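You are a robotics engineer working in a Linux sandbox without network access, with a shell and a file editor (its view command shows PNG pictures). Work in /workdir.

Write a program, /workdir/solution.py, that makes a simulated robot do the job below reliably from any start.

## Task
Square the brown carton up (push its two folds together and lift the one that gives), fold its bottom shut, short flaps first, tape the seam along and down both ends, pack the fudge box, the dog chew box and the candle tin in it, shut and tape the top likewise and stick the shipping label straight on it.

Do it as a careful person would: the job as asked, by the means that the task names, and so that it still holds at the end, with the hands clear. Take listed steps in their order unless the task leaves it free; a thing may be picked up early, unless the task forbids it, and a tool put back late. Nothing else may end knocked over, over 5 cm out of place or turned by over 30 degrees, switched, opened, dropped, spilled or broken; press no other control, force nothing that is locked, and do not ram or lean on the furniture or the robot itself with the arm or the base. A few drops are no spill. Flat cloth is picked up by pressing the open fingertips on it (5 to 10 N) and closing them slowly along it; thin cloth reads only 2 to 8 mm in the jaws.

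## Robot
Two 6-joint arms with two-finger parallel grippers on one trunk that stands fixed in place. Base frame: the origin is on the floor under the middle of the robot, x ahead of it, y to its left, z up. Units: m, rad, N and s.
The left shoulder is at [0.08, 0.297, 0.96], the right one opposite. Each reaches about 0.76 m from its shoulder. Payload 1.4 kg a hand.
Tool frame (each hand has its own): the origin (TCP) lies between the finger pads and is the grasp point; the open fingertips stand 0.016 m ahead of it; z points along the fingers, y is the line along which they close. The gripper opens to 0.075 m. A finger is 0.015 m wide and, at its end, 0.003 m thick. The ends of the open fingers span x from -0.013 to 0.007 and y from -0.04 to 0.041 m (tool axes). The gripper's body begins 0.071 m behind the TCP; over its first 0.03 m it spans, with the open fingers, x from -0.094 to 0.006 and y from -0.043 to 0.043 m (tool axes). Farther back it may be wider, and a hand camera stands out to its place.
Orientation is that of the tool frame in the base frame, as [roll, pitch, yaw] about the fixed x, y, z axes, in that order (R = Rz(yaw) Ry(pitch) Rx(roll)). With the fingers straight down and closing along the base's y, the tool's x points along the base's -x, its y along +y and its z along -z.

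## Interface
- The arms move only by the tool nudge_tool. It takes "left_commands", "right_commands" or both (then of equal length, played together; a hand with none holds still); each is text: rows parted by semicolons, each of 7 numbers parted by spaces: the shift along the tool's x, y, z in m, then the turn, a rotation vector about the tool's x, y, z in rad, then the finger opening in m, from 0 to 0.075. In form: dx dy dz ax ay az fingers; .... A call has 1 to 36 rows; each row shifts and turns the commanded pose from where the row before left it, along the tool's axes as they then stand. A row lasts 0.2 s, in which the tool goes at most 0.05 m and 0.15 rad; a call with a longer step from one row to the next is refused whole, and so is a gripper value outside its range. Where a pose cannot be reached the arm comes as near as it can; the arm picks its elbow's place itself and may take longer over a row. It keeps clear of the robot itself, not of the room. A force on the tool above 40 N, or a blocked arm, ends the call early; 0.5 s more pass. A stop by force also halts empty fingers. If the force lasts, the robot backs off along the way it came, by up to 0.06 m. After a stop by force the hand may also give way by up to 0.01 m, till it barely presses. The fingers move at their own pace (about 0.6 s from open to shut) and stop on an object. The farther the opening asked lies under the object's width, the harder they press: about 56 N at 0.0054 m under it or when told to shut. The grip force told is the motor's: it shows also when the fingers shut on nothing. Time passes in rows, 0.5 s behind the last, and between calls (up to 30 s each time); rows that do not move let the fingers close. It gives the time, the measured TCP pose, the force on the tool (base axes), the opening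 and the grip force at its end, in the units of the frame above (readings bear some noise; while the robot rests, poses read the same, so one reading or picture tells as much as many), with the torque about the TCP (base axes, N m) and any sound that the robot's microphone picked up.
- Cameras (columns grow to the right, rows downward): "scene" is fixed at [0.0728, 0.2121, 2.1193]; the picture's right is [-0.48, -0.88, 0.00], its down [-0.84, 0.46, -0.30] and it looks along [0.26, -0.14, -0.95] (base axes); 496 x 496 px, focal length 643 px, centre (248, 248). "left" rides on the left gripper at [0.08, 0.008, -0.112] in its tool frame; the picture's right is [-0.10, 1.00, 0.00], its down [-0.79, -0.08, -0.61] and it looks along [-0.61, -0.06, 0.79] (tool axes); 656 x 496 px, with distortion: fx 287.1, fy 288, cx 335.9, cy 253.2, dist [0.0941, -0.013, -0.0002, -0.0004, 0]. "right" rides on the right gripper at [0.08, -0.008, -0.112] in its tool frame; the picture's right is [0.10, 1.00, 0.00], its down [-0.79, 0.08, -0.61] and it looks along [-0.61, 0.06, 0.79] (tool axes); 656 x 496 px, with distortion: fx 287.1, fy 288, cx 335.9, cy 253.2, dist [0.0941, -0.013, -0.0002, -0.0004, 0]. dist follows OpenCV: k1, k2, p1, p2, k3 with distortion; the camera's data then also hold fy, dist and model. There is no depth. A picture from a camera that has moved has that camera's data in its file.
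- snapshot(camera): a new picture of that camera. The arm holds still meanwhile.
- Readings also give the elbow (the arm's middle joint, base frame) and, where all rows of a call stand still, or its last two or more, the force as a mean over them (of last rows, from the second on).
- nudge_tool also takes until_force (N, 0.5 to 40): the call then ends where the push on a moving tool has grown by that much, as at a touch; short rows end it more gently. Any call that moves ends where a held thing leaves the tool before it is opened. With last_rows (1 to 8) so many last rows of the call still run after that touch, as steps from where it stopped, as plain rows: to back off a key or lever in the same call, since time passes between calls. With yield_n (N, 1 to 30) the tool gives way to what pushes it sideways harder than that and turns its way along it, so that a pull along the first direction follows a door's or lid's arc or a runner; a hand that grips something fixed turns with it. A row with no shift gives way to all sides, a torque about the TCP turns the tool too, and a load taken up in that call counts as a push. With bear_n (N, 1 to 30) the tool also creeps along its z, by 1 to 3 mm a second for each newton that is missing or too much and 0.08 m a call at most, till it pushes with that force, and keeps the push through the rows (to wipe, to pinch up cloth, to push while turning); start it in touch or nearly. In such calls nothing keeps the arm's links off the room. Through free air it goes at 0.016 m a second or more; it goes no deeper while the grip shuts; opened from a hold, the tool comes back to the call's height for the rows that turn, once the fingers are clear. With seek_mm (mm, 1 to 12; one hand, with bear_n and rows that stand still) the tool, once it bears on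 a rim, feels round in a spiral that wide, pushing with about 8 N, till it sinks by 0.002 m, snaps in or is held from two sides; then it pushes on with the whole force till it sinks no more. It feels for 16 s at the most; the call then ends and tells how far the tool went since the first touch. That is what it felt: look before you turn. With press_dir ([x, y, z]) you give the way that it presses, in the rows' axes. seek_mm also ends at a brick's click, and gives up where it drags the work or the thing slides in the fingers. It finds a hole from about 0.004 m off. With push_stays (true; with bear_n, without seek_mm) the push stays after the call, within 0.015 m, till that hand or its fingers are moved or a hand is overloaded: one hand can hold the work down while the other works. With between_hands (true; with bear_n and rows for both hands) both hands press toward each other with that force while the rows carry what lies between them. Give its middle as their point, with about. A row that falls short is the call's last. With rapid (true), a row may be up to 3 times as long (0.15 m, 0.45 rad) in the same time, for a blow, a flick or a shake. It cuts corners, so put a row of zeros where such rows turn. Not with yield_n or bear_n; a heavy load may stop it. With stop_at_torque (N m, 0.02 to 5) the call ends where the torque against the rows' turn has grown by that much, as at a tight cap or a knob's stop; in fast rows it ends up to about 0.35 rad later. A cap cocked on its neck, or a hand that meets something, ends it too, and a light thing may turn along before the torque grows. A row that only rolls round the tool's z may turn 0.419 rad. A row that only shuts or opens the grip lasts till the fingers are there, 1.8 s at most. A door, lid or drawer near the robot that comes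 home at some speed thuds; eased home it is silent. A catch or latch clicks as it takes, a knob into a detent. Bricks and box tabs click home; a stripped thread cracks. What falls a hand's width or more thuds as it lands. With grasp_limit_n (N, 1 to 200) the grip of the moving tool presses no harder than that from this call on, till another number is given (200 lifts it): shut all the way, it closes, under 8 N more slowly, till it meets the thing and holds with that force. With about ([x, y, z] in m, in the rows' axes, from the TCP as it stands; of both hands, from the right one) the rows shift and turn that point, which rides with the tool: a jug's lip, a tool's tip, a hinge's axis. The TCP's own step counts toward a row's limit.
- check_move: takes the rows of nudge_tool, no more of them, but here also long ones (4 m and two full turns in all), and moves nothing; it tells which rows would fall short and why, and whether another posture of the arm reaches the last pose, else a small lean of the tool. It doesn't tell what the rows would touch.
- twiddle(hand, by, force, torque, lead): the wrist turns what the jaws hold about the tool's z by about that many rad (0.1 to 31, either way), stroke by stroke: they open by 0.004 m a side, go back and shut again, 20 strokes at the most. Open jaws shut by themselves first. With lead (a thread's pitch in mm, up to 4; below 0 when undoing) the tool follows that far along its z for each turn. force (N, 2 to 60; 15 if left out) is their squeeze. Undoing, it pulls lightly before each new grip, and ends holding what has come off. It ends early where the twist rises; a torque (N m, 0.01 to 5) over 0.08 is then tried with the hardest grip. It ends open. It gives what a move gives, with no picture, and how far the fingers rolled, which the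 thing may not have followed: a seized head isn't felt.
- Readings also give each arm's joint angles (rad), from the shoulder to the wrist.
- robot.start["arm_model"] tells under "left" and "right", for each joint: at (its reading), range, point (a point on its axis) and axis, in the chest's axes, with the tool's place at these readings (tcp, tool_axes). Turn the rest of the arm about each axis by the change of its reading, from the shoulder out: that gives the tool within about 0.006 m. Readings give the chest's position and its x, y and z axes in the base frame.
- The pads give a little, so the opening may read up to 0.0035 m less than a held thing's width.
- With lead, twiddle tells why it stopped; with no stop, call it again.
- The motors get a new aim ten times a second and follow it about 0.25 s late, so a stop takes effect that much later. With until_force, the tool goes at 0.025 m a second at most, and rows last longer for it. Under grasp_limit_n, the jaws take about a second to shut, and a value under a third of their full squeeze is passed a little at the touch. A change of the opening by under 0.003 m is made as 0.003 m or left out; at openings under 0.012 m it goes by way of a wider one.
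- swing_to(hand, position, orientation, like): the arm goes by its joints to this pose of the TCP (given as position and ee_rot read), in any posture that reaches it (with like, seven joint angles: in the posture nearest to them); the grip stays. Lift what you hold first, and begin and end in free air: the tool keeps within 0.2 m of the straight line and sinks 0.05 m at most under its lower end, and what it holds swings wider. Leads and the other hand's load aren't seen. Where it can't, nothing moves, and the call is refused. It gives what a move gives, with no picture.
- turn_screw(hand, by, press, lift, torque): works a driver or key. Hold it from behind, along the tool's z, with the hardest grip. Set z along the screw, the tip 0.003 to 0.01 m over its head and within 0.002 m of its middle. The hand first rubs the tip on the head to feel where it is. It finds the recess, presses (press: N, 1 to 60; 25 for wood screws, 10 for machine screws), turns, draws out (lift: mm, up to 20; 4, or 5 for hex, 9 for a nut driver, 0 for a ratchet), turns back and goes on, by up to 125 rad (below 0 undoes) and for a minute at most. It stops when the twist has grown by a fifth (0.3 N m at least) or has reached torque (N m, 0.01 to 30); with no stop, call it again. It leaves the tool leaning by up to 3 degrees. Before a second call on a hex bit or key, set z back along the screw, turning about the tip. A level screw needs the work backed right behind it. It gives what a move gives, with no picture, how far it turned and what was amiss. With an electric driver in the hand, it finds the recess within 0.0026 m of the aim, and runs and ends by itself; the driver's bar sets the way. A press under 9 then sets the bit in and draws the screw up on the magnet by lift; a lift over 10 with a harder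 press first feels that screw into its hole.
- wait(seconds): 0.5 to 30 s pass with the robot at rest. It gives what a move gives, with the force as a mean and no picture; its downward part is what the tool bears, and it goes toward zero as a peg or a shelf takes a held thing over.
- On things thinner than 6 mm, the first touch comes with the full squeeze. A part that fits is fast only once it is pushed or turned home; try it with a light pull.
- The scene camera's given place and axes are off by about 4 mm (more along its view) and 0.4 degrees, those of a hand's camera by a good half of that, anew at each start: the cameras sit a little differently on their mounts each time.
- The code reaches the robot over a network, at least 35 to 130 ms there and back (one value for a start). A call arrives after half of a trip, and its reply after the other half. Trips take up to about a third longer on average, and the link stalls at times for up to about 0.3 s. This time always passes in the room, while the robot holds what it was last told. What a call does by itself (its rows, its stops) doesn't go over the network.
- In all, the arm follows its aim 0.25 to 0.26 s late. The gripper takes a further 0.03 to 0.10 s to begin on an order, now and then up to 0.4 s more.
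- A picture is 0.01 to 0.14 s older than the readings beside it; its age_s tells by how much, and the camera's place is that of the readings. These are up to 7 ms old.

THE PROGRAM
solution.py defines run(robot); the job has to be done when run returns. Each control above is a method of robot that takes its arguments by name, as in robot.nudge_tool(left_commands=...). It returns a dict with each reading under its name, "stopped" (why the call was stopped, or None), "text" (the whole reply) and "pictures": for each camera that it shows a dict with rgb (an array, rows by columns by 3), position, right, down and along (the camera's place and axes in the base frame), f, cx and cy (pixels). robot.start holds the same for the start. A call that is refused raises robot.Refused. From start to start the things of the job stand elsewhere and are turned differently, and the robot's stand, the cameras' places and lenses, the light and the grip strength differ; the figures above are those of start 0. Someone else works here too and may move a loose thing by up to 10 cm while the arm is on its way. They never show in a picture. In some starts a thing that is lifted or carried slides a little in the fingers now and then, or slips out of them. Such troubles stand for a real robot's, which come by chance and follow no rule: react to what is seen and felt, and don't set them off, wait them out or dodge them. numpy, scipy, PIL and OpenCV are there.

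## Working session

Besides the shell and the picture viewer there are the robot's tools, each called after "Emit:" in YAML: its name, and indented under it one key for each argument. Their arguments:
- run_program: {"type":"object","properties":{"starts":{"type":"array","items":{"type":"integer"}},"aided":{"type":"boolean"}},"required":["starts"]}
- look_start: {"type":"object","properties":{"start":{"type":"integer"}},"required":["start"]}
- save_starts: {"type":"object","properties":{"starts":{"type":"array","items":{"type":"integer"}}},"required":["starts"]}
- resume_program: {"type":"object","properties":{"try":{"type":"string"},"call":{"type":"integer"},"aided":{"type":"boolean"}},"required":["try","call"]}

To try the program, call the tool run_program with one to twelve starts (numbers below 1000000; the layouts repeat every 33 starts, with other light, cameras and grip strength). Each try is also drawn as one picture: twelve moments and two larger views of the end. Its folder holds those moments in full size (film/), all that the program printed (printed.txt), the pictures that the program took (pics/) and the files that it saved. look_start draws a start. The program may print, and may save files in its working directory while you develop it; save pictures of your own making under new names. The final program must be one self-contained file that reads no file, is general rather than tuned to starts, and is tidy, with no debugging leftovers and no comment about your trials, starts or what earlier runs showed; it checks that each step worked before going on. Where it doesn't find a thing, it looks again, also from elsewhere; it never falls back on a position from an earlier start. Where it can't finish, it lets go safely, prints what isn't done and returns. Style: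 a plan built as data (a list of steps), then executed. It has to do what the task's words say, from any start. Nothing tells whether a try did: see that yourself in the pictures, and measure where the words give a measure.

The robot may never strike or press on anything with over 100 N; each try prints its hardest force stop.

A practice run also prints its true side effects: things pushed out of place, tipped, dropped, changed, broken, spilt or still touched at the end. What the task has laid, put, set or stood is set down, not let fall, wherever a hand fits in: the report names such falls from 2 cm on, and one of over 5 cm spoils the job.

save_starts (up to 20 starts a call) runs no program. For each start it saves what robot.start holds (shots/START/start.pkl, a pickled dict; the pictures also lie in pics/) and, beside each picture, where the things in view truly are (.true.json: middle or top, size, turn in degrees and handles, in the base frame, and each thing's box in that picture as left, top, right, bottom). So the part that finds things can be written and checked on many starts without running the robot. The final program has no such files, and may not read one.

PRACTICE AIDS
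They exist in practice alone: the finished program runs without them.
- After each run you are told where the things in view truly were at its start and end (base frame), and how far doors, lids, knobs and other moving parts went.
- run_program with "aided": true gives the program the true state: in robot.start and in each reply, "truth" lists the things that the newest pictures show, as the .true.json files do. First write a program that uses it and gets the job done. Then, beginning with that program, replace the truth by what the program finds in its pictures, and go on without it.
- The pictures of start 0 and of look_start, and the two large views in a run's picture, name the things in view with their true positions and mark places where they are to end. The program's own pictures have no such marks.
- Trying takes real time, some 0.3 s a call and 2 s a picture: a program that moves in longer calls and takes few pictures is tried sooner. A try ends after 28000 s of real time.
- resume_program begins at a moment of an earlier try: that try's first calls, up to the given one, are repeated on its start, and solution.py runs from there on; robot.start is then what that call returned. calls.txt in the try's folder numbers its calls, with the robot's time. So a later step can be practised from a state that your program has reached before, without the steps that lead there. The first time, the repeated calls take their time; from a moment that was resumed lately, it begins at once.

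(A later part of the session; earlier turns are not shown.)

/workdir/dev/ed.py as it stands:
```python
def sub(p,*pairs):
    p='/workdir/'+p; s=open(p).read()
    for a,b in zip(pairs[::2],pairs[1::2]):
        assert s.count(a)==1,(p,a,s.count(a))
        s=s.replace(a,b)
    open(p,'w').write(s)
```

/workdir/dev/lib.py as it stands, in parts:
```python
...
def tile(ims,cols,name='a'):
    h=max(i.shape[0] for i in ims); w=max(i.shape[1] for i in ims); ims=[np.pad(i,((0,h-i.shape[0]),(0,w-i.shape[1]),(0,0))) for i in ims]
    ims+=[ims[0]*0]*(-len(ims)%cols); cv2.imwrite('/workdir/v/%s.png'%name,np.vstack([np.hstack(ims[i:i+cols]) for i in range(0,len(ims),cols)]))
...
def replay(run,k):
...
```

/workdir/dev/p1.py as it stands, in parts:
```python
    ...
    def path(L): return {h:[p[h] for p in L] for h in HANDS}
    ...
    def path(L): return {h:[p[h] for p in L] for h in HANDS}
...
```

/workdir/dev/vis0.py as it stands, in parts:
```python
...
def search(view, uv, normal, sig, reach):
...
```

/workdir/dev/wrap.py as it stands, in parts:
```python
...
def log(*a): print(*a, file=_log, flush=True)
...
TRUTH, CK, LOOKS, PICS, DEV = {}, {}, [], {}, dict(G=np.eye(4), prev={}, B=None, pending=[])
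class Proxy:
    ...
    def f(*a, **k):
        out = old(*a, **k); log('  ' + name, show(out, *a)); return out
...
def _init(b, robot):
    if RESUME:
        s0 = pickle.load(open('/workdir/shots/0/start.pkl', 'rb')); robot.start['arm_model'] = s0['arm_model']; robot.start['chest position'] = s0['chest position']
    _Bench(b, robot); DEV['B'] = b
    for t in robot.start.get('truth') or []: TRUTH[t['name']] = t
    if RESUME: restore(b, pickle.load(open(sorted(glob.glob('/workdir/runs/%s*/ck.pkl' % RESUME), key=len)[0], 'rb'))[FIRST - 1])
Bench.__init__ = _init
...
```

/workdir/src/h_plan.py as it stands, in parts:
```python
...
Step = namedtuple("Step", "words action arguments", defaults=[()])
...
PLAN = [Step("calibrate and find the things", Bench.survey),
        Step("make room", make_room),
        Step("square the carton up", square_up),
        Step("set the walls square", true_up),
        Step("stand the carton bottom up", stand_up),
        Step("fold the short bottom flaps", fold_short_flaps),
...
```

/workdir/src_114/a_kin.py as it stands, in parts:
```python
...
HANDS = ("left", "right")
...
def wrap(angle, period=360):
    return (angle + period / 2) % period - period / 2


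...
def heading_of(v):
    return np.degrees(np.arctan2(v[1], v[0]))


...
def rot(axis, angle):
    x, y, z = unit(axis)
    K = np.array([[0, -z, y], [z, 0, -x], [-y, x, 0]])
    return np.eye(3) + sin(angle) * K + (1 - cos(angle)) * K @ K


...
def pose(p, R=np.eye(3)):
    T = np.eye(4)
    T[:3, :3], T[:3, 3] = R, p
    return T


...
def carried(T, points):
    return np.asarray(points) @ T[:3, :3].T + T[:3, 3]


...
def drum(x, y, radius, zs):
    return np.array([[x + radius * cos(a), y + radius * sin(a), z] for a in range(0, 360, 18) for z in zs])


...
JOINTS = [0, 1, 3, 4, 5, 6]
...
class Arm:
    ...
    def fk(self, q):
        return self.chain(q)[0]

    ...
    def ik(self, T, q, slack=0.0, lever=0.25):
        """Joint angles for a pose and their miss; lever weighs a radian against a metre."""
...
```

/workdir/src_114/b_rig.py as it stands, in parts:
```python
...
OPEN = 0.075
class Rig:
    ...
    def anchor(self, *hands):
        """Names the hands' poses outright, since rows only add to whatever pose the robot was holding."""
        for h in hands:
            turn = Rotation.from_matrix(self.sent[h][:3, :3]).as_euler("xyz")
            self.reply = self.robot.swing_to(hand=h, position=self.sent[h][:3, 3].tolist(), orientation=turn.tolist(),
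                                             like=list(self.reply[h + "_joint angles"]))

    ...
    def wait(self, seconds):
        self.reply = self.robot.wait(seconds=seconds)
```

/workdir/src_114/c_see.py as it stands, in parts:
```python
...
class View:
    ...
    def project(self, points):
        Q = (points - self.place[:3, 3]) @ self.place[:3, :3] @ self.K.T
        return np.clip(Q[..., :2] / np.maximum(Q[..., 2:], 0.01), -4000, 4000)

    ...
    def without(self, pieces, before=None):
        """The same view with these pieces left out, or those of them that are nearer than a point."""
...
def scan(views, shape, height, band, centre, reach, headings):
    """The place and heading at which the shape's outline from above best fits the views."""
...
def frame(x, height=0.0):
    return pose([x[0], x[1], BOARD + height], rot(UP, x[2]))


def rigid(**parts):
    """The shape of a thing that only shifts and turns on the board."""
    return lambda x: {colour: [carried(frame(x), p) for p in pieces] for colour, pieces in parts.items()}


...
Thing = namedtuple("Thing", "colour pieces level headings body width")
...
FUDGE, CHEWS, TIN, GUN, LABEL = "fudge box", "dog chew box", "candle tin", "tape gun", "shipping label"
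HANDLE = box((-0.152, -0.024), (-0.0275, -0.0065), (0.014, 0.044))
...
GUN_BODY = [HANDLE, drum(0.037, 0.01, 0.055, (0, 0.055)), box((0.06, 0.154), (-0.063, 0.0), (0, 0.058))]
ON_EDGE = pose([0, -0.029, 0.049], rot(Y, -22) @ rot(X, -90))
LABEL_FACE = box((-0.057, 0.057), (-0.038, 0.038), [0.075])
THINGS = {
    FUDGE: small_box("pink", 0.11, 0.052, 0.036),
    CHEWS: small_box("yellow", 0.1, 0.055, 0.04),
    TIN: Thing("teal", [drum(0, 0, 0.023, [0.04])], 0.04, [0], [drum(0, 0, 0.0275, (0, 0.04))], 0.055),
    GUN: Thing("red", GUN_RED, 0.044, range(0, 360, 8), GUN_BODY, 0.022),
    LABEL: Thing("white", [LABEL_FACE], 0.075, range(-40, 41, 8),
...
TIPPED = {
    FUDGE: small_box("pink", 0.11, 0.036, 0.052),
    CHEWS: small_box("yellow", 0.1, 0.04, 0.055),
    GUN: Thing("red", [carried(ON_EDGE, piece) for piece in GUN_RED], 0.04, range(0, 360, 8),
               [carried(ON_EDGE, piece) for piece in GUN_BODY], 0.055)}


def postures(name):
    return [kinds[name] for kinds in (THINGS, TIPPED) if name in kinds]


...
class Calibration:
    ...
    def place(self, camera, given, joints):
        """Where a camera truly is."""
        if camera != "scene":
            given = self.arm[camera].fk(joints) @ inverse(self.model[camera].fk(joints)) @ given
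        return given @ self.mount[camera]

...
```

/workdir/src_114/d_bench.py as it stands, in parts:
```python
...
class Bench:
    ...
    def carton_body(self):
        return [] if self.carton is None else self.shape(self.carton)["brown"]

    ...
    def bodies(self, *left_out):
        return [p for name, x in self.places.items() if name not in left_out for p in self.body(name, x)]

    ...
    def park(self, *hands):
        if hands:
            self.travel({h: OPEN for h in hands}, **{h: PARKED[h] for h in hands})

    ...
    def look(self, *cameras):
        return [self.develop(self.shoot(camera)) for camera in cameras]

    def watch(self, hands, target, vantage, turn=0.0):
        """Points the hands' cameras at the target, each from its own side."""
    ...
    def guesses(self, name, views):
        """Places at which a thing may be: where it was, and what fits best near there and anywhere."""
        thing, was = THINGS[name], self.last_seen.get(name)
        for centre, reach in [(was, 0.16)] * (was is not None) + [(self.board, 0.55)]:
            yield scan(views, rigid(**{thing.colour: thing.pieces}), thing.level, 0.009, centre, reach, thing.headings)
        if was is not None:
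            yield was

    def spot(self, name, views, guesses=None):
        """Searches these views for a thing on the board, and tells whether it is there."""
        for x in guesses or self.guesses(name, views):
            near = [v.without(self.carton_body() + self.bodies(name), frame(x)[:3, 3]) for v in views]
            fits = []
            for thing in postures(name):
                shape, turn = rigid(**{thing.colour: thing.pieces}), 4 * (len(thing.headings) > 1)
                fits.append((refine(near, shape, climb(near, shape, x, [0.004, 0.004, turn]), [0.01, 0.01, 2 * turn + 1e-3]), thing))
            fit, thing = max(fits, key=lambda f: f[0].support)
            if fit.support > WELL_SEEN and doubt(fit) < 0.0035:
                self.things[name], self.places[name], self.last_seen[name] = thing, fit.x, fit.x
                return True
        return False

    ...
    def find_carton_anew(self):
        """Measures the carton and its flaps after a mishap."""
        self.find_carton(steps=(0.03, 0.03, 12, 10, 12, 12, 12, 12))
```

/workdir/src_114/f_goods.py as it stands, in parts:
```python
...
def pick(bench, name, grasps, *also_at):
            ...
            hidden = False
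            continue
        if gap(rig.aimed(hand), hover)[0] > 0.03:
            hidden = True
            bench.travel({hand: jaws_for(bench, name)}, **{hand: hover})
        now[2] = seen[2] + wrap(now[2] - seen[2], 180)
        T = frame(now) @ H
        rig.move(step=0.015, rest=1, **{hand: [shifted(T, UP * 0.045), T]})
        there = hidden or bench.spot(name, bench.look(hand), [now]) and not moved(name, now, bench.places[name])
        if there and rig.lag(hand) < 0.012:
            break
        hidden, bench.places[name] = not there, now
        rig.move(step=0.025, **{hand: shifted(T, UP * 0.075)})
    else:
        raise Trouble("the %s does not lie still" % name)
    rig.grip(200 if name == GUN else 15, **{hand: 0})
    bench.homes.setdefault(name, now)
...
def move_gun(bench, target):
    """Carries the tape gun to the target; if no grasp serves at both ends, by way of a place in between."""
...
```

```bash
cd /workdir; sed -n 14,40p src/b_rig.py; grep -n "def anchor" -A16 src/b_rig.py; sed -n 32p dev/wrap.py | cut -c250-; cat > dev/x227.py <<'E'
def sync(b):
    r=b.rig; r.reply=r.robot.wait(seconds=.5); r.goal={}
    r.goal={h:r.model[h].ik(pose(r.reply[h+'_position'],Rotation.from_euler('xyz',r.reply[h+'_ee_rot']).as_matrix()),np.array(r.reply[h+'_joint angles'])[JOINTS],slack=.35)[0] for h in HANDS}
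    r.sent={h:r.model[h].fk(r.goal[h]) for h in HANDS}; r.opening={h:OPEN for h in HANDS}; b.park(*HANDS); r.anchor(*HANDS); b.places.pop(GUN,None)
def lookaround(b):
    sync(b); b.find_carton_anew()
    for eye in ((-.1,.03,.35),(-.08,.12,.26),(-.02,.05,.22)):
        b.watch(['right'],np.array([.40,-.55,.77]),eye); V=b.look('right'); log(str(b.spot(GUN,V))); b.places.pop(GUN,None)
        log(str([(t['name'],t['centre'],t['yaw']) for t in b.rig.reply.get('truth') or [] if 'gun' in t['name']]),str(TRUTH.get('red tape gun')))
PLAN[10]=Step('look around',lookaround)
E
dev/mk.sh 115_start227 10 10 "['all']" dev/x227.py
```

```text
        self.goal, self.sent = {}, {}
        self.restart(*HANDS)

    def restart(self, *hands):
        """Lets the next moves begin where the hands are, not where they were told to be."""
        for h in hands:
            self.sent[h], self.goal[h] = self.reading(h), self.joints(h)

    def anchor(self, *hands):
        """Names the hands' poses outright, since rows only add to whatever pose the robot was holding."""
        for h in hands:
            turn = Rotation.from_matrix(self.sent[h][:3, :3]).as_euler("xyz")
            self.reply = self.robot.swing_to(hand=h, position=self.sent[h][:3, 3].tolist(), orientation=turn.tolist(),
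                                             like=list(self.reply[h + "_joint angles"]))

    def reading(self, hand):
        turn = Rotation.from_euler("xyz", self.reply[hand + "_ee_rot"])
        return pose(self.reply[hand + "_position"], turn.as_matrix())

    def joints(self, hand):
        return self.model[hand].ik(self.reading(hand), np.array(self.reply[hand + "_joint angles"])[JOINTS], slack=0.35)[0]

    def nearest(self, hand, T, q):
        """Joint readings for the nearest pose that is in reach, both as it truly is and as it is read."""
        model = self.model[hand]
        return self.arm[hand].nearest(model.fk(model.nearest(T, q)), q)

22:    def anchor(self, *hands):
23-        """Names the hands' poses outright, since rows only add to whatever pose the robot was holding."""
24-        for h in hands:
25-            turn = Rotation.from_matrix(self.sent[h][:3, :3]).as_euler("xyz")
26-            self.reply = self.robot.swing_to(hand=h, position=self.sent[h][:3, 3].tolist(), orientation=turn.tolist(),
27-                                             like=list(self.reply[h + "_joint angles"]))
28-
29-    def reading(self, hand):
30-        turn = Rotation.from_euler("xyz", self.reply[hand + "_ee_rot"])
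31-        return pose(self.reply[hand + "_position"], turn.as_matrix())
32-
33-    def joints(self, hand):
34-        return self.model[hand].ik(self.reading(hand), np.array(self.reply[hand + "_joint angles"])[JOINTS], slack=0.35)[0]
35-
36-    def nearest(self, hand, T, q):
37-        """Joint readings for the nearest pose that is in reach, both as it truly is and as it is read."""
38-        model = self.model[hand]
ing}.get(d['shape']) or Standing(d['shape'])
115_start227 call 213
2002 lines
```

Emit:
resume_program:
  try: "114_start227"
  call: 196
  aided: true

```text
start 227: the program ran to its end; ended at 387 s after 14 calls; force stops 0; side effects: none; picture: runs/116_start227/film.png
truly, at the start (base frame, m): brown carton middle [0.428, 0.06, 0.75], turned -89.0 degrees; fudge box middle [0.295, 0.209, 0.766], turned 3.0 degrees; brown carton inside top [0.384, 0.059, 0.836], turned -89.0 degrees; dog chew box middle [0.402, 0.304, 0.768], turned -91.0 degrees; candle tin middle [0.327, -0.293, 0.768], turned -89.0 degrees; shipping label middle [0.541, 0.328, 0.823], turned -89.0 degrees; brown carton back bottom flap middle [0.339, -0.112, 0.76], turned to 0.0 degrees (shut 90.0, open 0.0); brown carton front bottom flap middle [0.335, 0.057, 0.75], turned to 0.0 degrees (shut 90.0, open 0.0); brown carton left bottom flap middle [0.338, 0.093, 0.757], turned to 0.0 degrees (shut 90.0, open 0.0); brown carton back wall middle [0.433, -0.11, 0.76], turned to 178.0 degrees (shut 90.0, open 0.0); brown carton left wall middle [0.427, 0.095, 0.757], turned to 2.0 degrees (shut 90.0, open 0.0); grey packing board middle [0.456, -0.024, 0.744], turned -89.0 degrees; label feeder middle [0.567, 0.329, 0.785], turned -89.0 degrees; brown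 carton left top flap middle [0.517, 0.097, 0.757], turned to 0.0 degrees (shut 90.0, open 0.0); brown carton back top flap middle [0.527, -0.108, 0.76], turned to 0.0 degrees (shut 90.0, open 0.0); brown carton front top flap middle [0.522, 0.062, 0.75], turned to 0.0 degrees (shut 90.0, open 0.0)
truly, at the end (base frame, m): brown carton middle [0.381, -0.181, 0.884], turned -36.0 degrees; fudge box middle [0.311, 0.335, 0.766], turned -87.0 degrees; brown carton inside top [0.432, -0.11, 0.929], turned -36.0 degrees; dog chew box middle [0.406, 0.35, 0.768], turned -91.0 degrees; candle tin middle [0.328, -0.293, 0.768], turned -89.0 degrees; shipping label middle [0.542, 0.328, 0.823], turned -89.0 degrees; red tape gun middle [0.499, -0.538, 0.768], turned 147.0 degrees; brown carton left bottom flap middle [0.369, -0.064, 0.931], turned to 90.0 degrees (shut 90.0, open 0.0); brown carton left wall middle [0.334, -0.039, 0.884], turned to 89.8 degrees (shut 90.0, open 0.0); brown carton back bottom flap middle [0.458, -0.075, 0.935], turned to 90.2 degrees (shut 90.0, open 0.0); brown carton front bottom flap middle [0.407, -0.146, 0.935], turned to 90.2 degrees (shut 90.0, open 0.0); brown carton back wall middle [0.484, -0.04, 0.884], turned to 90.2 degrees (shut 90.0, open 0.0); brown carton left top flap middle [0.334, -0.039, 0.795], turned to 0.0 degrees (shut 90.0, open 0.0); brown carton right bottom flap middle [0.496, -0.157, 0.931], turned to 90.0 degrees (shut 90.0, open 0.0); brown carton back top flap middle [0.484, -0.041, 0.791], turned to 0.4 degrees (shut 90.0, open 0.0); grey packing board middle [0.456, -0.025, 0.744], turned -89.0 degrees
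truly, parts that move: brown carton back bottom flap turns from 90 (shut) to 0 (open) degrees: 0 at the start, -7.4 to 90.3 on the way, 90.2 at the end; brown carton front bottom flap turns from 90 (shut) to 0 (open) degrees: 0 at the start, -0.9 to 90.3 on the way, 90.2 at the end; brown carton left bottom flap turns from 90 (shut) to 0 (open) degrees: 0 at the start, 0 to 111.9 on the way, 90 at the end; brown carton back wall turns from 90 (shut) to 0 (open) degrees: 178 at the start, 48.3 to 178 on the way, 90.2 at the end; brown carton left wall turns from 90 (shut) to 0 (open) degrees: 2 at the start, 2 to 131.7 on the way, 89.8 at the end; brown carton left top flap turns from 90 (shut) to 0 (open) degrees: 0 at the start, 0 to 0 on the way, 0 at the end; brown carton back top flap turns from 90 (shut) to 0 (open) degrees: 0 at the start, 0 to 6 on the way, 0.4 at the end; brown carton front top flap turns from 90 (shut) to 0 (open) degrees: 0 at the start, -4.4 to 2.5 on the way, 0.4 at the end
```

```bash
cd /workdir/dev; cat ../runs/116_start227/log.txt | cut -c1-200 | grep -v "^ *[0-9]* " | head -12; cat > t79.py <<'E'
from lib import *
OVER=pose([0,0,.058],rot(X,180)); ims=[]
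for k in (1,3):
    b,V,L=replay('116_start227',k); v=V[0]; G=b.G; t=[.499,-.538,.768]
    x=np.r_[carried(G,t)[:2],147+heading_of(G[:3,0])]; print(x*[1000,1000,1],b.last_seen[GUN]*[1000,1000,1])
    und=cv2.undistort(v.pic['rgb'],v.K,np.array(v.pic['dist']))[...,::-1]
    g=np.array([[[(i-200)/1000*1.0,(100-j)/1000,.058-.009] for i in range(400)] for j in range(200)])
    uv=v.project(carried(frame(x),g.reshape(-1,3))).reshape(200,400,2).astype(np.float32)
    im=cv2.resize(cv2.remap(und,uv[...,0],uv[...,1],cv2.INTER_LINEAR),None,fx=1.6,fy=1.6)
    for i in range(0,400,50): cv2.line(im,(int(i*1.6),0),(int(i*1.6),320),(0,255,0),1); cv2.putText(im,str(i-200),(int(i*1.6)+2,12),0,.4,(255,0,0))
    for j in range(0,200,50): cv2.line(im,(0,int(j*1.6)),(640,int(j*1.6)),(0,255,0),1); cv2.putText(im,str(100-j),(2,int(j*1.6)+24),0,.4,(255,0,0))
    ims.append(im)
tile(ims,2)
E
python3 t79.py; grep -n "^def scan" -A22 ../src/c_see.py; grep -n "^def drum" -A4 ../src/*.py | cut -d- -f3-; grep -n "WELL_SEEN =" ../src/*.py; grep -n "postures\|TIPPED" ../src/*.py wrap.py | cut -c1-170
```

```text
== 10 look around
False
[('red tape gun', [0.499, -0.538, 0.768], 147.0)] {'name': 'red tape gun', 'centre': [0.499, -0.538, 0.768], 'size': [0.307, 0.125, 0.058], 'yaw': 147.0, 'tilt': 175, 'foot_top_z': [0.725, 0.811], 'ha
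False
[('red tape gun', [0.499, -0.538, 0.768], 147.0)] {'name': 'red tape gun', 'centre': [0.499, -0.538, 0.768], 'size': [0.307, 0.125, 0.058], 'yaw': 147.0, 'tilt': 175, 'foot_top_z': [0.725, 0.811], 'ha
False
[('red tape gun', [0.499, -0.538, 0.768], 147.0)] {'name': 'red tape gun', 'centre': [0.499, -0.538, 0.768], 'size': [0.307, 0.125, 0.058], 'yaw': 147.0, 'tilt': 175, 'foot_top_z': [0.725, 0.811], 'ha
[ 501.4 -536.5  147.6] [ 442.2 -405.9   53.5]
[ 501.4 -536.5  147.6] [ 442.2 -405.9   53.5]
103:def scan(views, shape, height, band, centre, reach, headings):
104-    """The place and heading at which the shape's outline from above best fits the views."""
105-    cell = 0.004
106-    extent = max(np.abs(p[:, :2]).max() for pieces in shape([0, 0, 45]).values() for p in pieces) * 1.42 + band
107-    half, span = int(extent / cell), int(reach / cell)
108-    line = np.arange(-half - span, half + span + 1) * cell
109-    grid = np.dstack([*np.meshgrid(centre[0] + line, centre[1] + line), np.full((len(line),) * 2, BOARD + height)])
110-    pixels = [v.project(grid) for v in views]
111-    maps = {c: sum(v.read(v.like(c) * v.free, p) for v, p in zip(views, pixels)) for c in shape([0, 0, 0])}
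112-    disc = cv2.getStructuringElement(cv2.MORPH_ELLIPSE, (2 * int(band / cell) + 1,) * 2)
113-    found = []
114-    for heading in headings:
115-        score = 0
116-        for colour, pieces in shape([0, 0, heading]).items():
117-            mask = np.zeros((2 * half + 1,) * 2, np.float32)
118-            for piece in pieces:
119-                cv2.fillConvexPoly(mask, cv2.convexHull(np.round(piece[:, :2] / cell + half).astype(np.int32)), 1)
120-            inner, outer = mask - cv2.erode(mask, disc), cv2.dilate(mask, disc) - mask
121-            score = score + cv2.matchTemplate(maps[colour], inner / inner.sum() - outer / outer.sum(), cv2.TM_CCORR)
122-        _, best, _, (i, j) = cv2.minMaxLoc(score)
123-        found.append((best, centre[0] + (i - span) * cell, centre[1] + (j - span) * cell, heading))
124-    return np.array(max(found)[1:])
125-
../src/a_kin.py:124:def drum(x, y, radius, zs):
    return np.array([[x + radius * cos(a), y + radius * sin(a), z] for a in range(0, 360, 18) for z in zs])


def apart(A, B, enough=0.05):
../src/d_bench.py:10:WELL_SEEN = 0.45
../src/c_see.py:281:TIPPED = {
../src/c_see.py:288:def postures(name):
../src/c_see.py:289:    return [kinds[name] for kinds in (THINGS, TIPPED) if name in kinds]
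../src/d_bench.py:148:            for thing in postures(name):
../src/f_goods.py:109:    return any(-0.007 < bench.rig.width(bench.held.hand) - thing.width < 0.005 for thing in postures(bench.held.name))
../src/f_goods.py:234:    if bench.things[GUN] is not TIPPED[GUN]:
wrap.py:63:    record(b, 'thing', views, name); DEV['fits'] = []; ok = old(b, name, views, *a); f = max(DEV['fits'][-len(postures(name)):], key=lambda f: f.support); t = 
wrap.py:65:    log('  #%d %s%s' % (len(LOOKS) - 1, name[:3], ('' if b.things[name] is THINGS[name] else ' TIPPED') if ok else ' FAIL'), scaled(f.x), 's%.2f d%.1f' % (f.su
```

View /workdir/v/a.png

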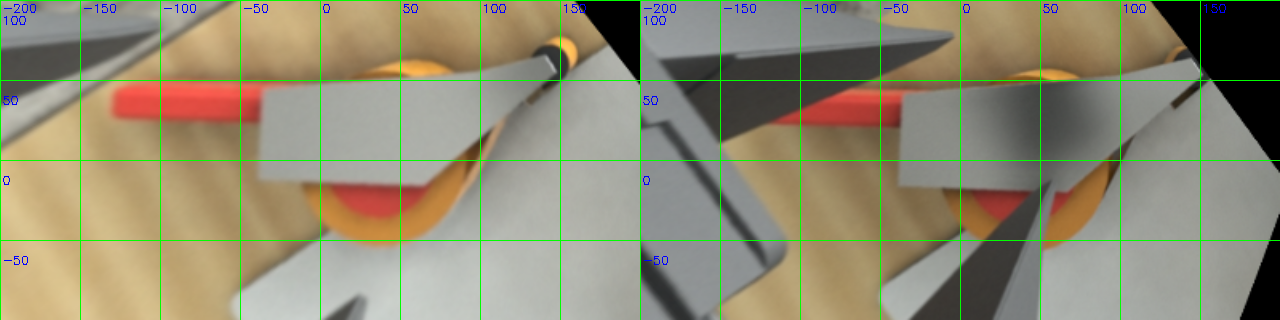

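```bash
cd /workdir
python3 - <<'E'
import sys; sys.path.insert(0,'dev')
from ed import sub
sub('src/c_see.py','''LABEL_FACE = box''','''UPSIDE_DOWN = pose([0, -0.034, 0.058], rot(X, 180))
LABEL_FACE = box''','''               [carried(ON_EDGE, piece) for piece in GUN_BODY], 0.055)}
''','''               [carried(ON_EDGE, piece) for piece in GUN_BODY], 0.055)}
OVERTURNED = {
    GUN: Thing("red", [np.minimum(HANDLE, [-0.04, 1, 1]), np.array([p for p in drum(0.037, -0.044, 0.036, [0.053]) if p[1] < -0.06])],
               0.044, range(0, 360, 8), [carried(UPSIDE_DOWN, piece) for piece in GUN_BODY], 0.022)}
''','for kinds in (THINGS, TIPPED)','for kinds in (THINGS, TIPPED, OVERTURNED)')
sub('src/d_bench.py','''        """Places at which a thing may be: where it was, and what fits best near there and anywhere."""
        thing, was = THINGS[name], self.last_seen.get(name)
''','''        """Lists of places at which a thing may be: what fits best near its last place, anywhere, and that place."""
        was, kinds = self.last_seen.get(name), [kinds[name] for kinds in (THINGS, OVERTURNED) if name in kinds]
''','''            yield scan(views, rigid(**{thing.colour: thing.pieces}), thing.level, 0.009, centre, reach, thing.headings)
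''','''            yield [scan(views, rigid(**{t.colour: t.pieces}), t.level, 0.009, centre, reach, t.headings) for t in kinds]
''','yield was','yield [was]','''    def spot(self, name, views, guesses=None):''','''    def spot(self, name, views, guess=None):''',
'''        for x in guesses or self.guesses(name, views):
            near = [v.without(self.carton_body() + self.bodies(name), frame(x)[:3, 3]) for v in views]
            fits = []
            for thing in postures(name):
''','''        for places in self.guesses(name, views) if guess is None else [[guess]]:
            fits = []
            for x, thing in itertools.product(places, postures(name)):
                near = [v.without(self.carton_body() + self.bodies(name), frame(x)[:3, 3]) for v in views]
''','key=lambda f: f[0].support)','key=lambda f: f[0].support + 0.05 * (f[1] is self.things[name]))')
sub('src/f_goods.py','bench.look(hand), [now])','bench.look(hand), now)')
E
grep -n "\.spot(" src/*.py | cut -c1-150; sed -n 62,65p dev/wrap.py | cut -c1-330; cat > dev/t80.py <<'E'
from lib import *
import re,d_bench
from multiprocessing import Pool
def job(a):
    run,k,old,close=a; b,V,L=replay(run,k); was=b.things[GUN]
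    b.things={n:next((t for t in postures(n) if np.allclose(t.pieces[0],b.things[n].pieces[0]) ),THINGS[n]) for n in b.things}
    fits=[]; _r=refine
    def r(v,s,x,*p,**q): f=_r(v,s,x,*p,**q); fits.append(f); return f
    d_bench.refine=r; t=time.time(); ok=b.spot(GUN,V,b.places[GUN].copy() if close and GUN in b.places else None)
    S=np.array([f.support for f in fits]).reshape(-1,3)[-2:].max(0); i=[t is b.things[GUN] for t in postures(GUN)].index(True)
    return run,k,old,ok,i,S,b.last_seen[GUN]*[1000,1000,1],time.time()-t
J=[]
for D in sorted(sum([glob.glob('/workdir/runs/%s*'%n) for n in sys.argv[1:]],[])):
    prev=''
    for l in open(D+'/log.txt'):
        m=re.search(r'#(\d+) tap (.*)',l)
        if m: J.append((D.split('/')[-1],int(m.group(1)),m.group(2)[:32],' pick ' in prev and 'w55 z7' in prev))
        prev=l
with Pool(2) as p: R=p.map(job,J,4)
marg=[]
for run,k,old,ok,i,S,x,t in R:
    m=re.search(r'(-?\d+),(-?\d+),(-?\d+) s',old); o=np.array([int(v) for v in m.groups()])
    odd=i or not ok or 'FAIL' in old or 'TIPPED' in old or np.abs(np.r_[o[:2]-x[:2],wrap(o[2]-x[2],360)]).max()>4
    if odd: print(run,k,old,'->',ok,i,np.round(S*100),x)
    else: marg.append(S[0]-S[2])
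print(len(R),'looks; flat minus overturned support: lowest',np.round(np.sort(marg)[:8]*100),'time',np.mean([r[-1] for r in R]).round(2))
E
cd dev; timeout 560 python3 t80.py 116_ 112_ 110_start155 103_start25 104_ 2>&1 | tail -30
```

```text
src/d_bench.py:116:            self.spot(name, views)
src/d_bench.py:159:        if hand and self.spot(name, self.look(hand)):
src/d_bench.py:166:            if self.spot(name, self.look(looking)) or self.spot(name, self.look("scene")):
src/f_goods.py:93:        there = hidden or bench.spot(name, bench.look(hand), now) and not moved(name, now, bench.places[name])
def _(old, b, name, views, *a):
    record(b, 'thing', views, name); DEV['fits'] = []; ok = old(b, name, views, *a); f = max(DEV['fits'][-len(postures(name)):], key=lambda f: f.support); t = TRUTH.get('red tape gun' if name == GUN else name); e = []
    if t: e = f.x - mapped(t['centre'], t['yaw'] + 90 * (name == LABEL)); e[2] = wrap(e[2], 180) * (name != TIN); e = ['err', scaled(e)]
    log('  #%d %s%s' % (len(LOOKS) - 1, name[:3], ('' if b.things[name] is THINGS[name] else ' TIPPED') if ok else ' FAIL'), scaled(f.x), 's%.2f d%.1f' % (f.support, doubt(f) * 1000), *e); return ok
112_start114 20 516,-531,42 s0.72 d0.3 err 1,-5, -> True 0 [80. 33. 80.] [ 406.8 -676.6  222.4]
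112_start114 22 515,-532,43 s0.70 d0.3 err 2,-4, -> True 0 [80. 32. 76.] [ 405.8 -678.8  222.6]
112_start114 40 514,-534,43 s0.70 d0.3 err 2,-6, -> True 0 [80. 34. 77.] [ 405.7 -679.8  222.6]
112_start114 42 511,-536,43 s0.66 d0.3 err 2,-5, -> True 0 [77. 34. 75.] [ 402.7 -683.6  223.1]
112_start114 46 514,-534,42 s0.96 d0.6 err 5,-3, -> True 0 [98. 46. 83.] [ 405.9 -678.4  222.3]
112_start156 52 441,-425,12 s0.81 d0.5 err -13,- -> True 2 [81. 34. 90.] [ 447.1 -423.7   11.7]
112_start163 22 429,-552,36 s0.92 d0.5 err -5,-6 -> True 0 [97. 46. 87.] [ 306.9 -681.5  215.7]
112_start163 50 423,-559,36 s0.90 d0.5 err -7,-7 -> True 0 [97. 46. 85.] [ 300.8 -689.2  215.8]
112_start168 21 400,-462,43 s0.81 d0.3 err -1,-5 -> True 0 [83. 31. 84.] [ 293.3 -607.4  222.6]
112_start168 39 401,-462,43 s0.78 d0.3 err -1,-5 -> True 0 [82. 31. 82.] [ 292.8 -608.5  222.8]
112_start177 17 535,-547,11 s0.78 d0.4 err 2,-5, -> True 2 [78. 39. 91.] [ 535.  -546.7   10.7]
112_start177 51 542,-538,40 s0.54 d0.5 err 5,-2, -> True 2 [54. 34. 61.] [ 541.8 -537.6   39.8]
112_start181 19 377,-435,45 s0.77 d0.3 err 4,-5, -> True 0 [78. 31. 78.] [ 273.9 -584.6  224.6]
112_start181 41 378,-443,45 s0.75 d0.3 err 4,-4, -> True 0 [77. 26. 76.] [ 275.1 -593.9  224.7]
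112_start186 22 481,-572,36 s0.78 d0.3 err 1,-4, -> True 0 [85. 31. 82.] [ 356.7 -703.9  215.8]
112_start186 23 481,-572,36 s0.82 d0.2 err 1,-4, -> True 2 [82. 34. 87.] [ 492.9 -564.2   35.8]
112_start186 48 488,-572,36 s0.79 d0.3 err 1,-4, -> True 0 [87. 31. 84.] [ 363.8 -704.1  215.9]
112_start194 24 447,-413,52 s0.75 d0.3 err -4,-5 -> True 0 [77. 26. 74.] [ 364.5 -574.6  232.1]
112_start194 43 447,-411,53 s0.86 d0.2 err -4,-4 -> True 0 [88. 50. 88.] [ 366.9 -576.1  233.7]
112_start196 23 428,-548,11 s0.83 d0.5 err -10,- -> True 2 [83. 34. 97.] [ 445.  -544.2   11.2]
112_start196 26 428,-548,35 s0.84 d0.5 err -9,-7 -> True 0 [97. 45. 88.] [ 305.5 -677.   215.6]
112_start196 58 438,-549,36 s0.86 d0.6 err -10,- -> True 2 [86. 35. 96.] [ 452.3 -538.7   35.9]
112_start196 60 427,-546,12 s0.84 d0.5 err -11,- -> True 2 [84. 37. 94.] [ 432.1 -545.2   11.6]
112_start206 20 425,-521,38 s0.77 d0.3 err 2,-6, -> True 0 [84. 35. 82.] [ 304.1 -658.2  217.9]
112_start206 22 425,-524,38 s0.73 d0.3 err 2,-5, -> True 0 [83. 35. 80.] [ 304.6 -660.5  217.5]
112_start206 39 425,-524,38 s0.74 d0.3 err 2,-5, -> True 0 [84. 40. 82.] [ 304.8 -661.4  218. ]
116_start227 1 FAIL 515,-384,35 s0.00 d44721.4  -> True 2 [22. 16. 53.] [ 473.8 -576.1  147.2]
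116_start227 2 FAIL 494,-370,45 s0.00 d44721.4  -> False 0 [22. 20. 42.] [ 442.2 -405.9   53.5]
116_start227 3 FAIL 426,-344,73 s0.00 d44721.4  -> True 2 [21. 22. 48.] [ 477.5 -578.1  148.2]
188 looks; flat minus overturned support: lowest [-5. -4. -4. -3. -3. -2. -2. -2.] time 0.32
```

```bash
cd /workdir; ls; ls src src_114; for f in src/*.py; do b=$(basename $f); diff -q $f src_114/$b; done; cat dev/mk.sh; wc -l src/*.py
```

```text
L
__pycache__
dev
final_113.py
final_114.py
pics
runs
shots
solution.py
src
src_087
src_093
src_101
src_105
src_108
src_110
src_111
src_112
src_113
src_114
start0
v
src:
a_kin.py
b_rig.py
c_see.py
d_bench.py
e_carton.py
f_goods.py
g_tape.py
h_plan.py

src_114:
a_kin.py
b_rig.py
c_see.py
d_bench.py
e_carton.py
f_goods.py
g_tape.py
h_plan.py
Files src/c_see.py and src_114/c_see.py differ
Files src/d_bench.py and src_114/d_bench.py differ
Files src/f_goods.py and src_114/f_goods.py differ
Files src/g_tape.py and src_114/g_tape.py differ
#!/bin/bash
# mk.sh final | mk.sh RUN|- FIRST LAST "[verbose steps]" [extra.py]
cd /workdir
python3 - "$@" <<'P'
import sys,glob,re,pickle
src=''
for f in sorted(glob.glob('src/*.py')):
    t=re.sub(r'^from \w+ import \*\n\s*','',open(f).read()); src+=('\n\n' if src else '')+t
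a=sys.argv[1:]
if a[0]!='final':
    src+='\nRESUME,FIRST,LAST,VERBOSE=%r,%s,%s,%s\n'%(None if a[0]=='-' else a[0],a[1],a[2],a[3] if len(a)>3 else '[]')+open('dev/wrap.py').read()
    if len(a)>4: src+=open(a[4]).read()
    if a[0]!='-':
        d=sorted(glob.glob('runs/%s*'%a[0]))[0]; print(d[5:],'call',pickle.load(open(d+'/ck.pkl','rb'))[int(a[1])-1]['n'])
open('solution.py','w').write(src); compile(src,'s','exec'); print(src.count('\n'),'lines')
P
  220 src/a_kin.py
  139 src/b_rig.py
  353 src/c_see.py
  210 src/d_bench.py
  318 src/e_carton.py
  335 src/f_goods.py
  209 src/g_tape.py
   80 src/h_plan.py
 1864 total
```

```bash
cd /workdir; for b in c_see.py d_bench.py f_goods.py g_tape.py; do echo "=== $b"; diff src_114/$b src/$b; done
```

```text
=== c_see.py
272a273
> UPSIDE_DOWN = pose([0, -0.034, 0.058], rot(X, 180))
285a287,289
> OVERTURNED = {
>     GUN: Thing("red", [np.minimum(HANDLE, [-0.04, 1, 1]), np.array([p for p in drum(0.037, -0.044, 0.036, [0.053]) if p[1] < -0.06])],
>                0.044, range(0, 360, 8), [carried(UPSIDE_DOWN, piece) for piece in GUN_BODY], 0.022)}
289c293
<     return [kinds[name] for kinds in (THINGS, TIPPED) if name in kinds]
---
>     return [kinds[name] for kinds in (THINGS, TIPPED, OVERTURNED) if name in kinds]
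=== d_bench.py
136,137c136,137
<         """Places at which a thing may be: where it was, and what fits best near there and anywhere."""
<         thing, was = THINGS[name], self.last_seen.get(name)
---
>         """Lists of places at which a thing may be: what fits best near its last place, anywhere, and that place."""
>         was, kinds = self.last_seen.get(name), [kinds[name] for kinds in (THINGS, OVERTURNED) if name in kinds]
139c139
<             yield scan(views, rigid(**{thing.colour: thing.pieces}), thing.level, 0.009, centre, reach, thing.headings)
---
>             yield [scan(views, rigid(**{t.colour: t.pieces}), t.level, 0.009, centre, reach, t.headings) for t in kinds]
141c141
<             yield was
---
>             yield [was]
143c143
<     def spot(self, name, views, guesses=None):
---
>     def spot(self, name, views, guess=None):
145,146c145
<         for x in guesses or self.guesses(name, views):
<             near = [v.without(self.carton_body() + self.bodies(name), frame(x)[:3, 3]) for v in views]
---
>         for places in self.guesses(name, views) if guess is None else [[guess]]:
148c147,148
<             for thing in postures(name):
---
>             for x, thing in itertools.product(places, postures(name)):
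>                 near = [v.without(self.carton_body() + self.bodies(name), frame(x)[:3, 3]) for v in views]
151c151
<             fit, thing = max(fits, key=lambda f: f[0].support)
---
>             fit, thing = max(fits, key=lambda f: f[0].support + 0.05 * (f[1] is self.things[name]))
=== f_goods.py
93c93
<         there = hidden or bench.spot(name, bench.look(hand), [now]) and not moved(name, now, bench.places[name])
---
>         there = hidden or bench.spot(name, bench.look(hand), now) and not moved(name, now, bench.places[name])
=== g_tape.py
21a22
> WELL_TAPED = np.array([0.75, 0.98, 0.75])
120,123c121,124
<     if min(tape_cover(bench, views)) < 0.75:
<         bench.watch(HANDS, frame(bench.carton, bench.shape.hinge)[:3, 3], (0, 0.4, 0.2), bench.carton[2] / 2)
<         views += bench.look(*HANDS)
<     return min(tape_cover(bench, views)) > 0.75
---
>     if np.all(tape_cover(bench, views) > WELL_TAPED):
>         return True
>     bench.watch(HANDS, frame(bench.carton, bench.shape.hinge)[:3, 3], (0, 0.4, 0.2), bench.carton[2] / 2)
>     return np.all(tape_cover(bench, views + bench.look(*HANDS)) > WELL_TAPED)
130c131
<     stretches = [(down - HALF_LENGTH * Y, -Y), (np.outer(np.linspace(-0.115, 0.115, 40), Y), UP), (down + HALF_LENGTH * Y, Y)]
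---
>     stretches = [(down - HALF_LENGTH * Y, -Y), (np.outer(np.linspace(-0.116, 0.116, 80), Y), UP), (down + HALF_LENGTH * Y, Y)]
```

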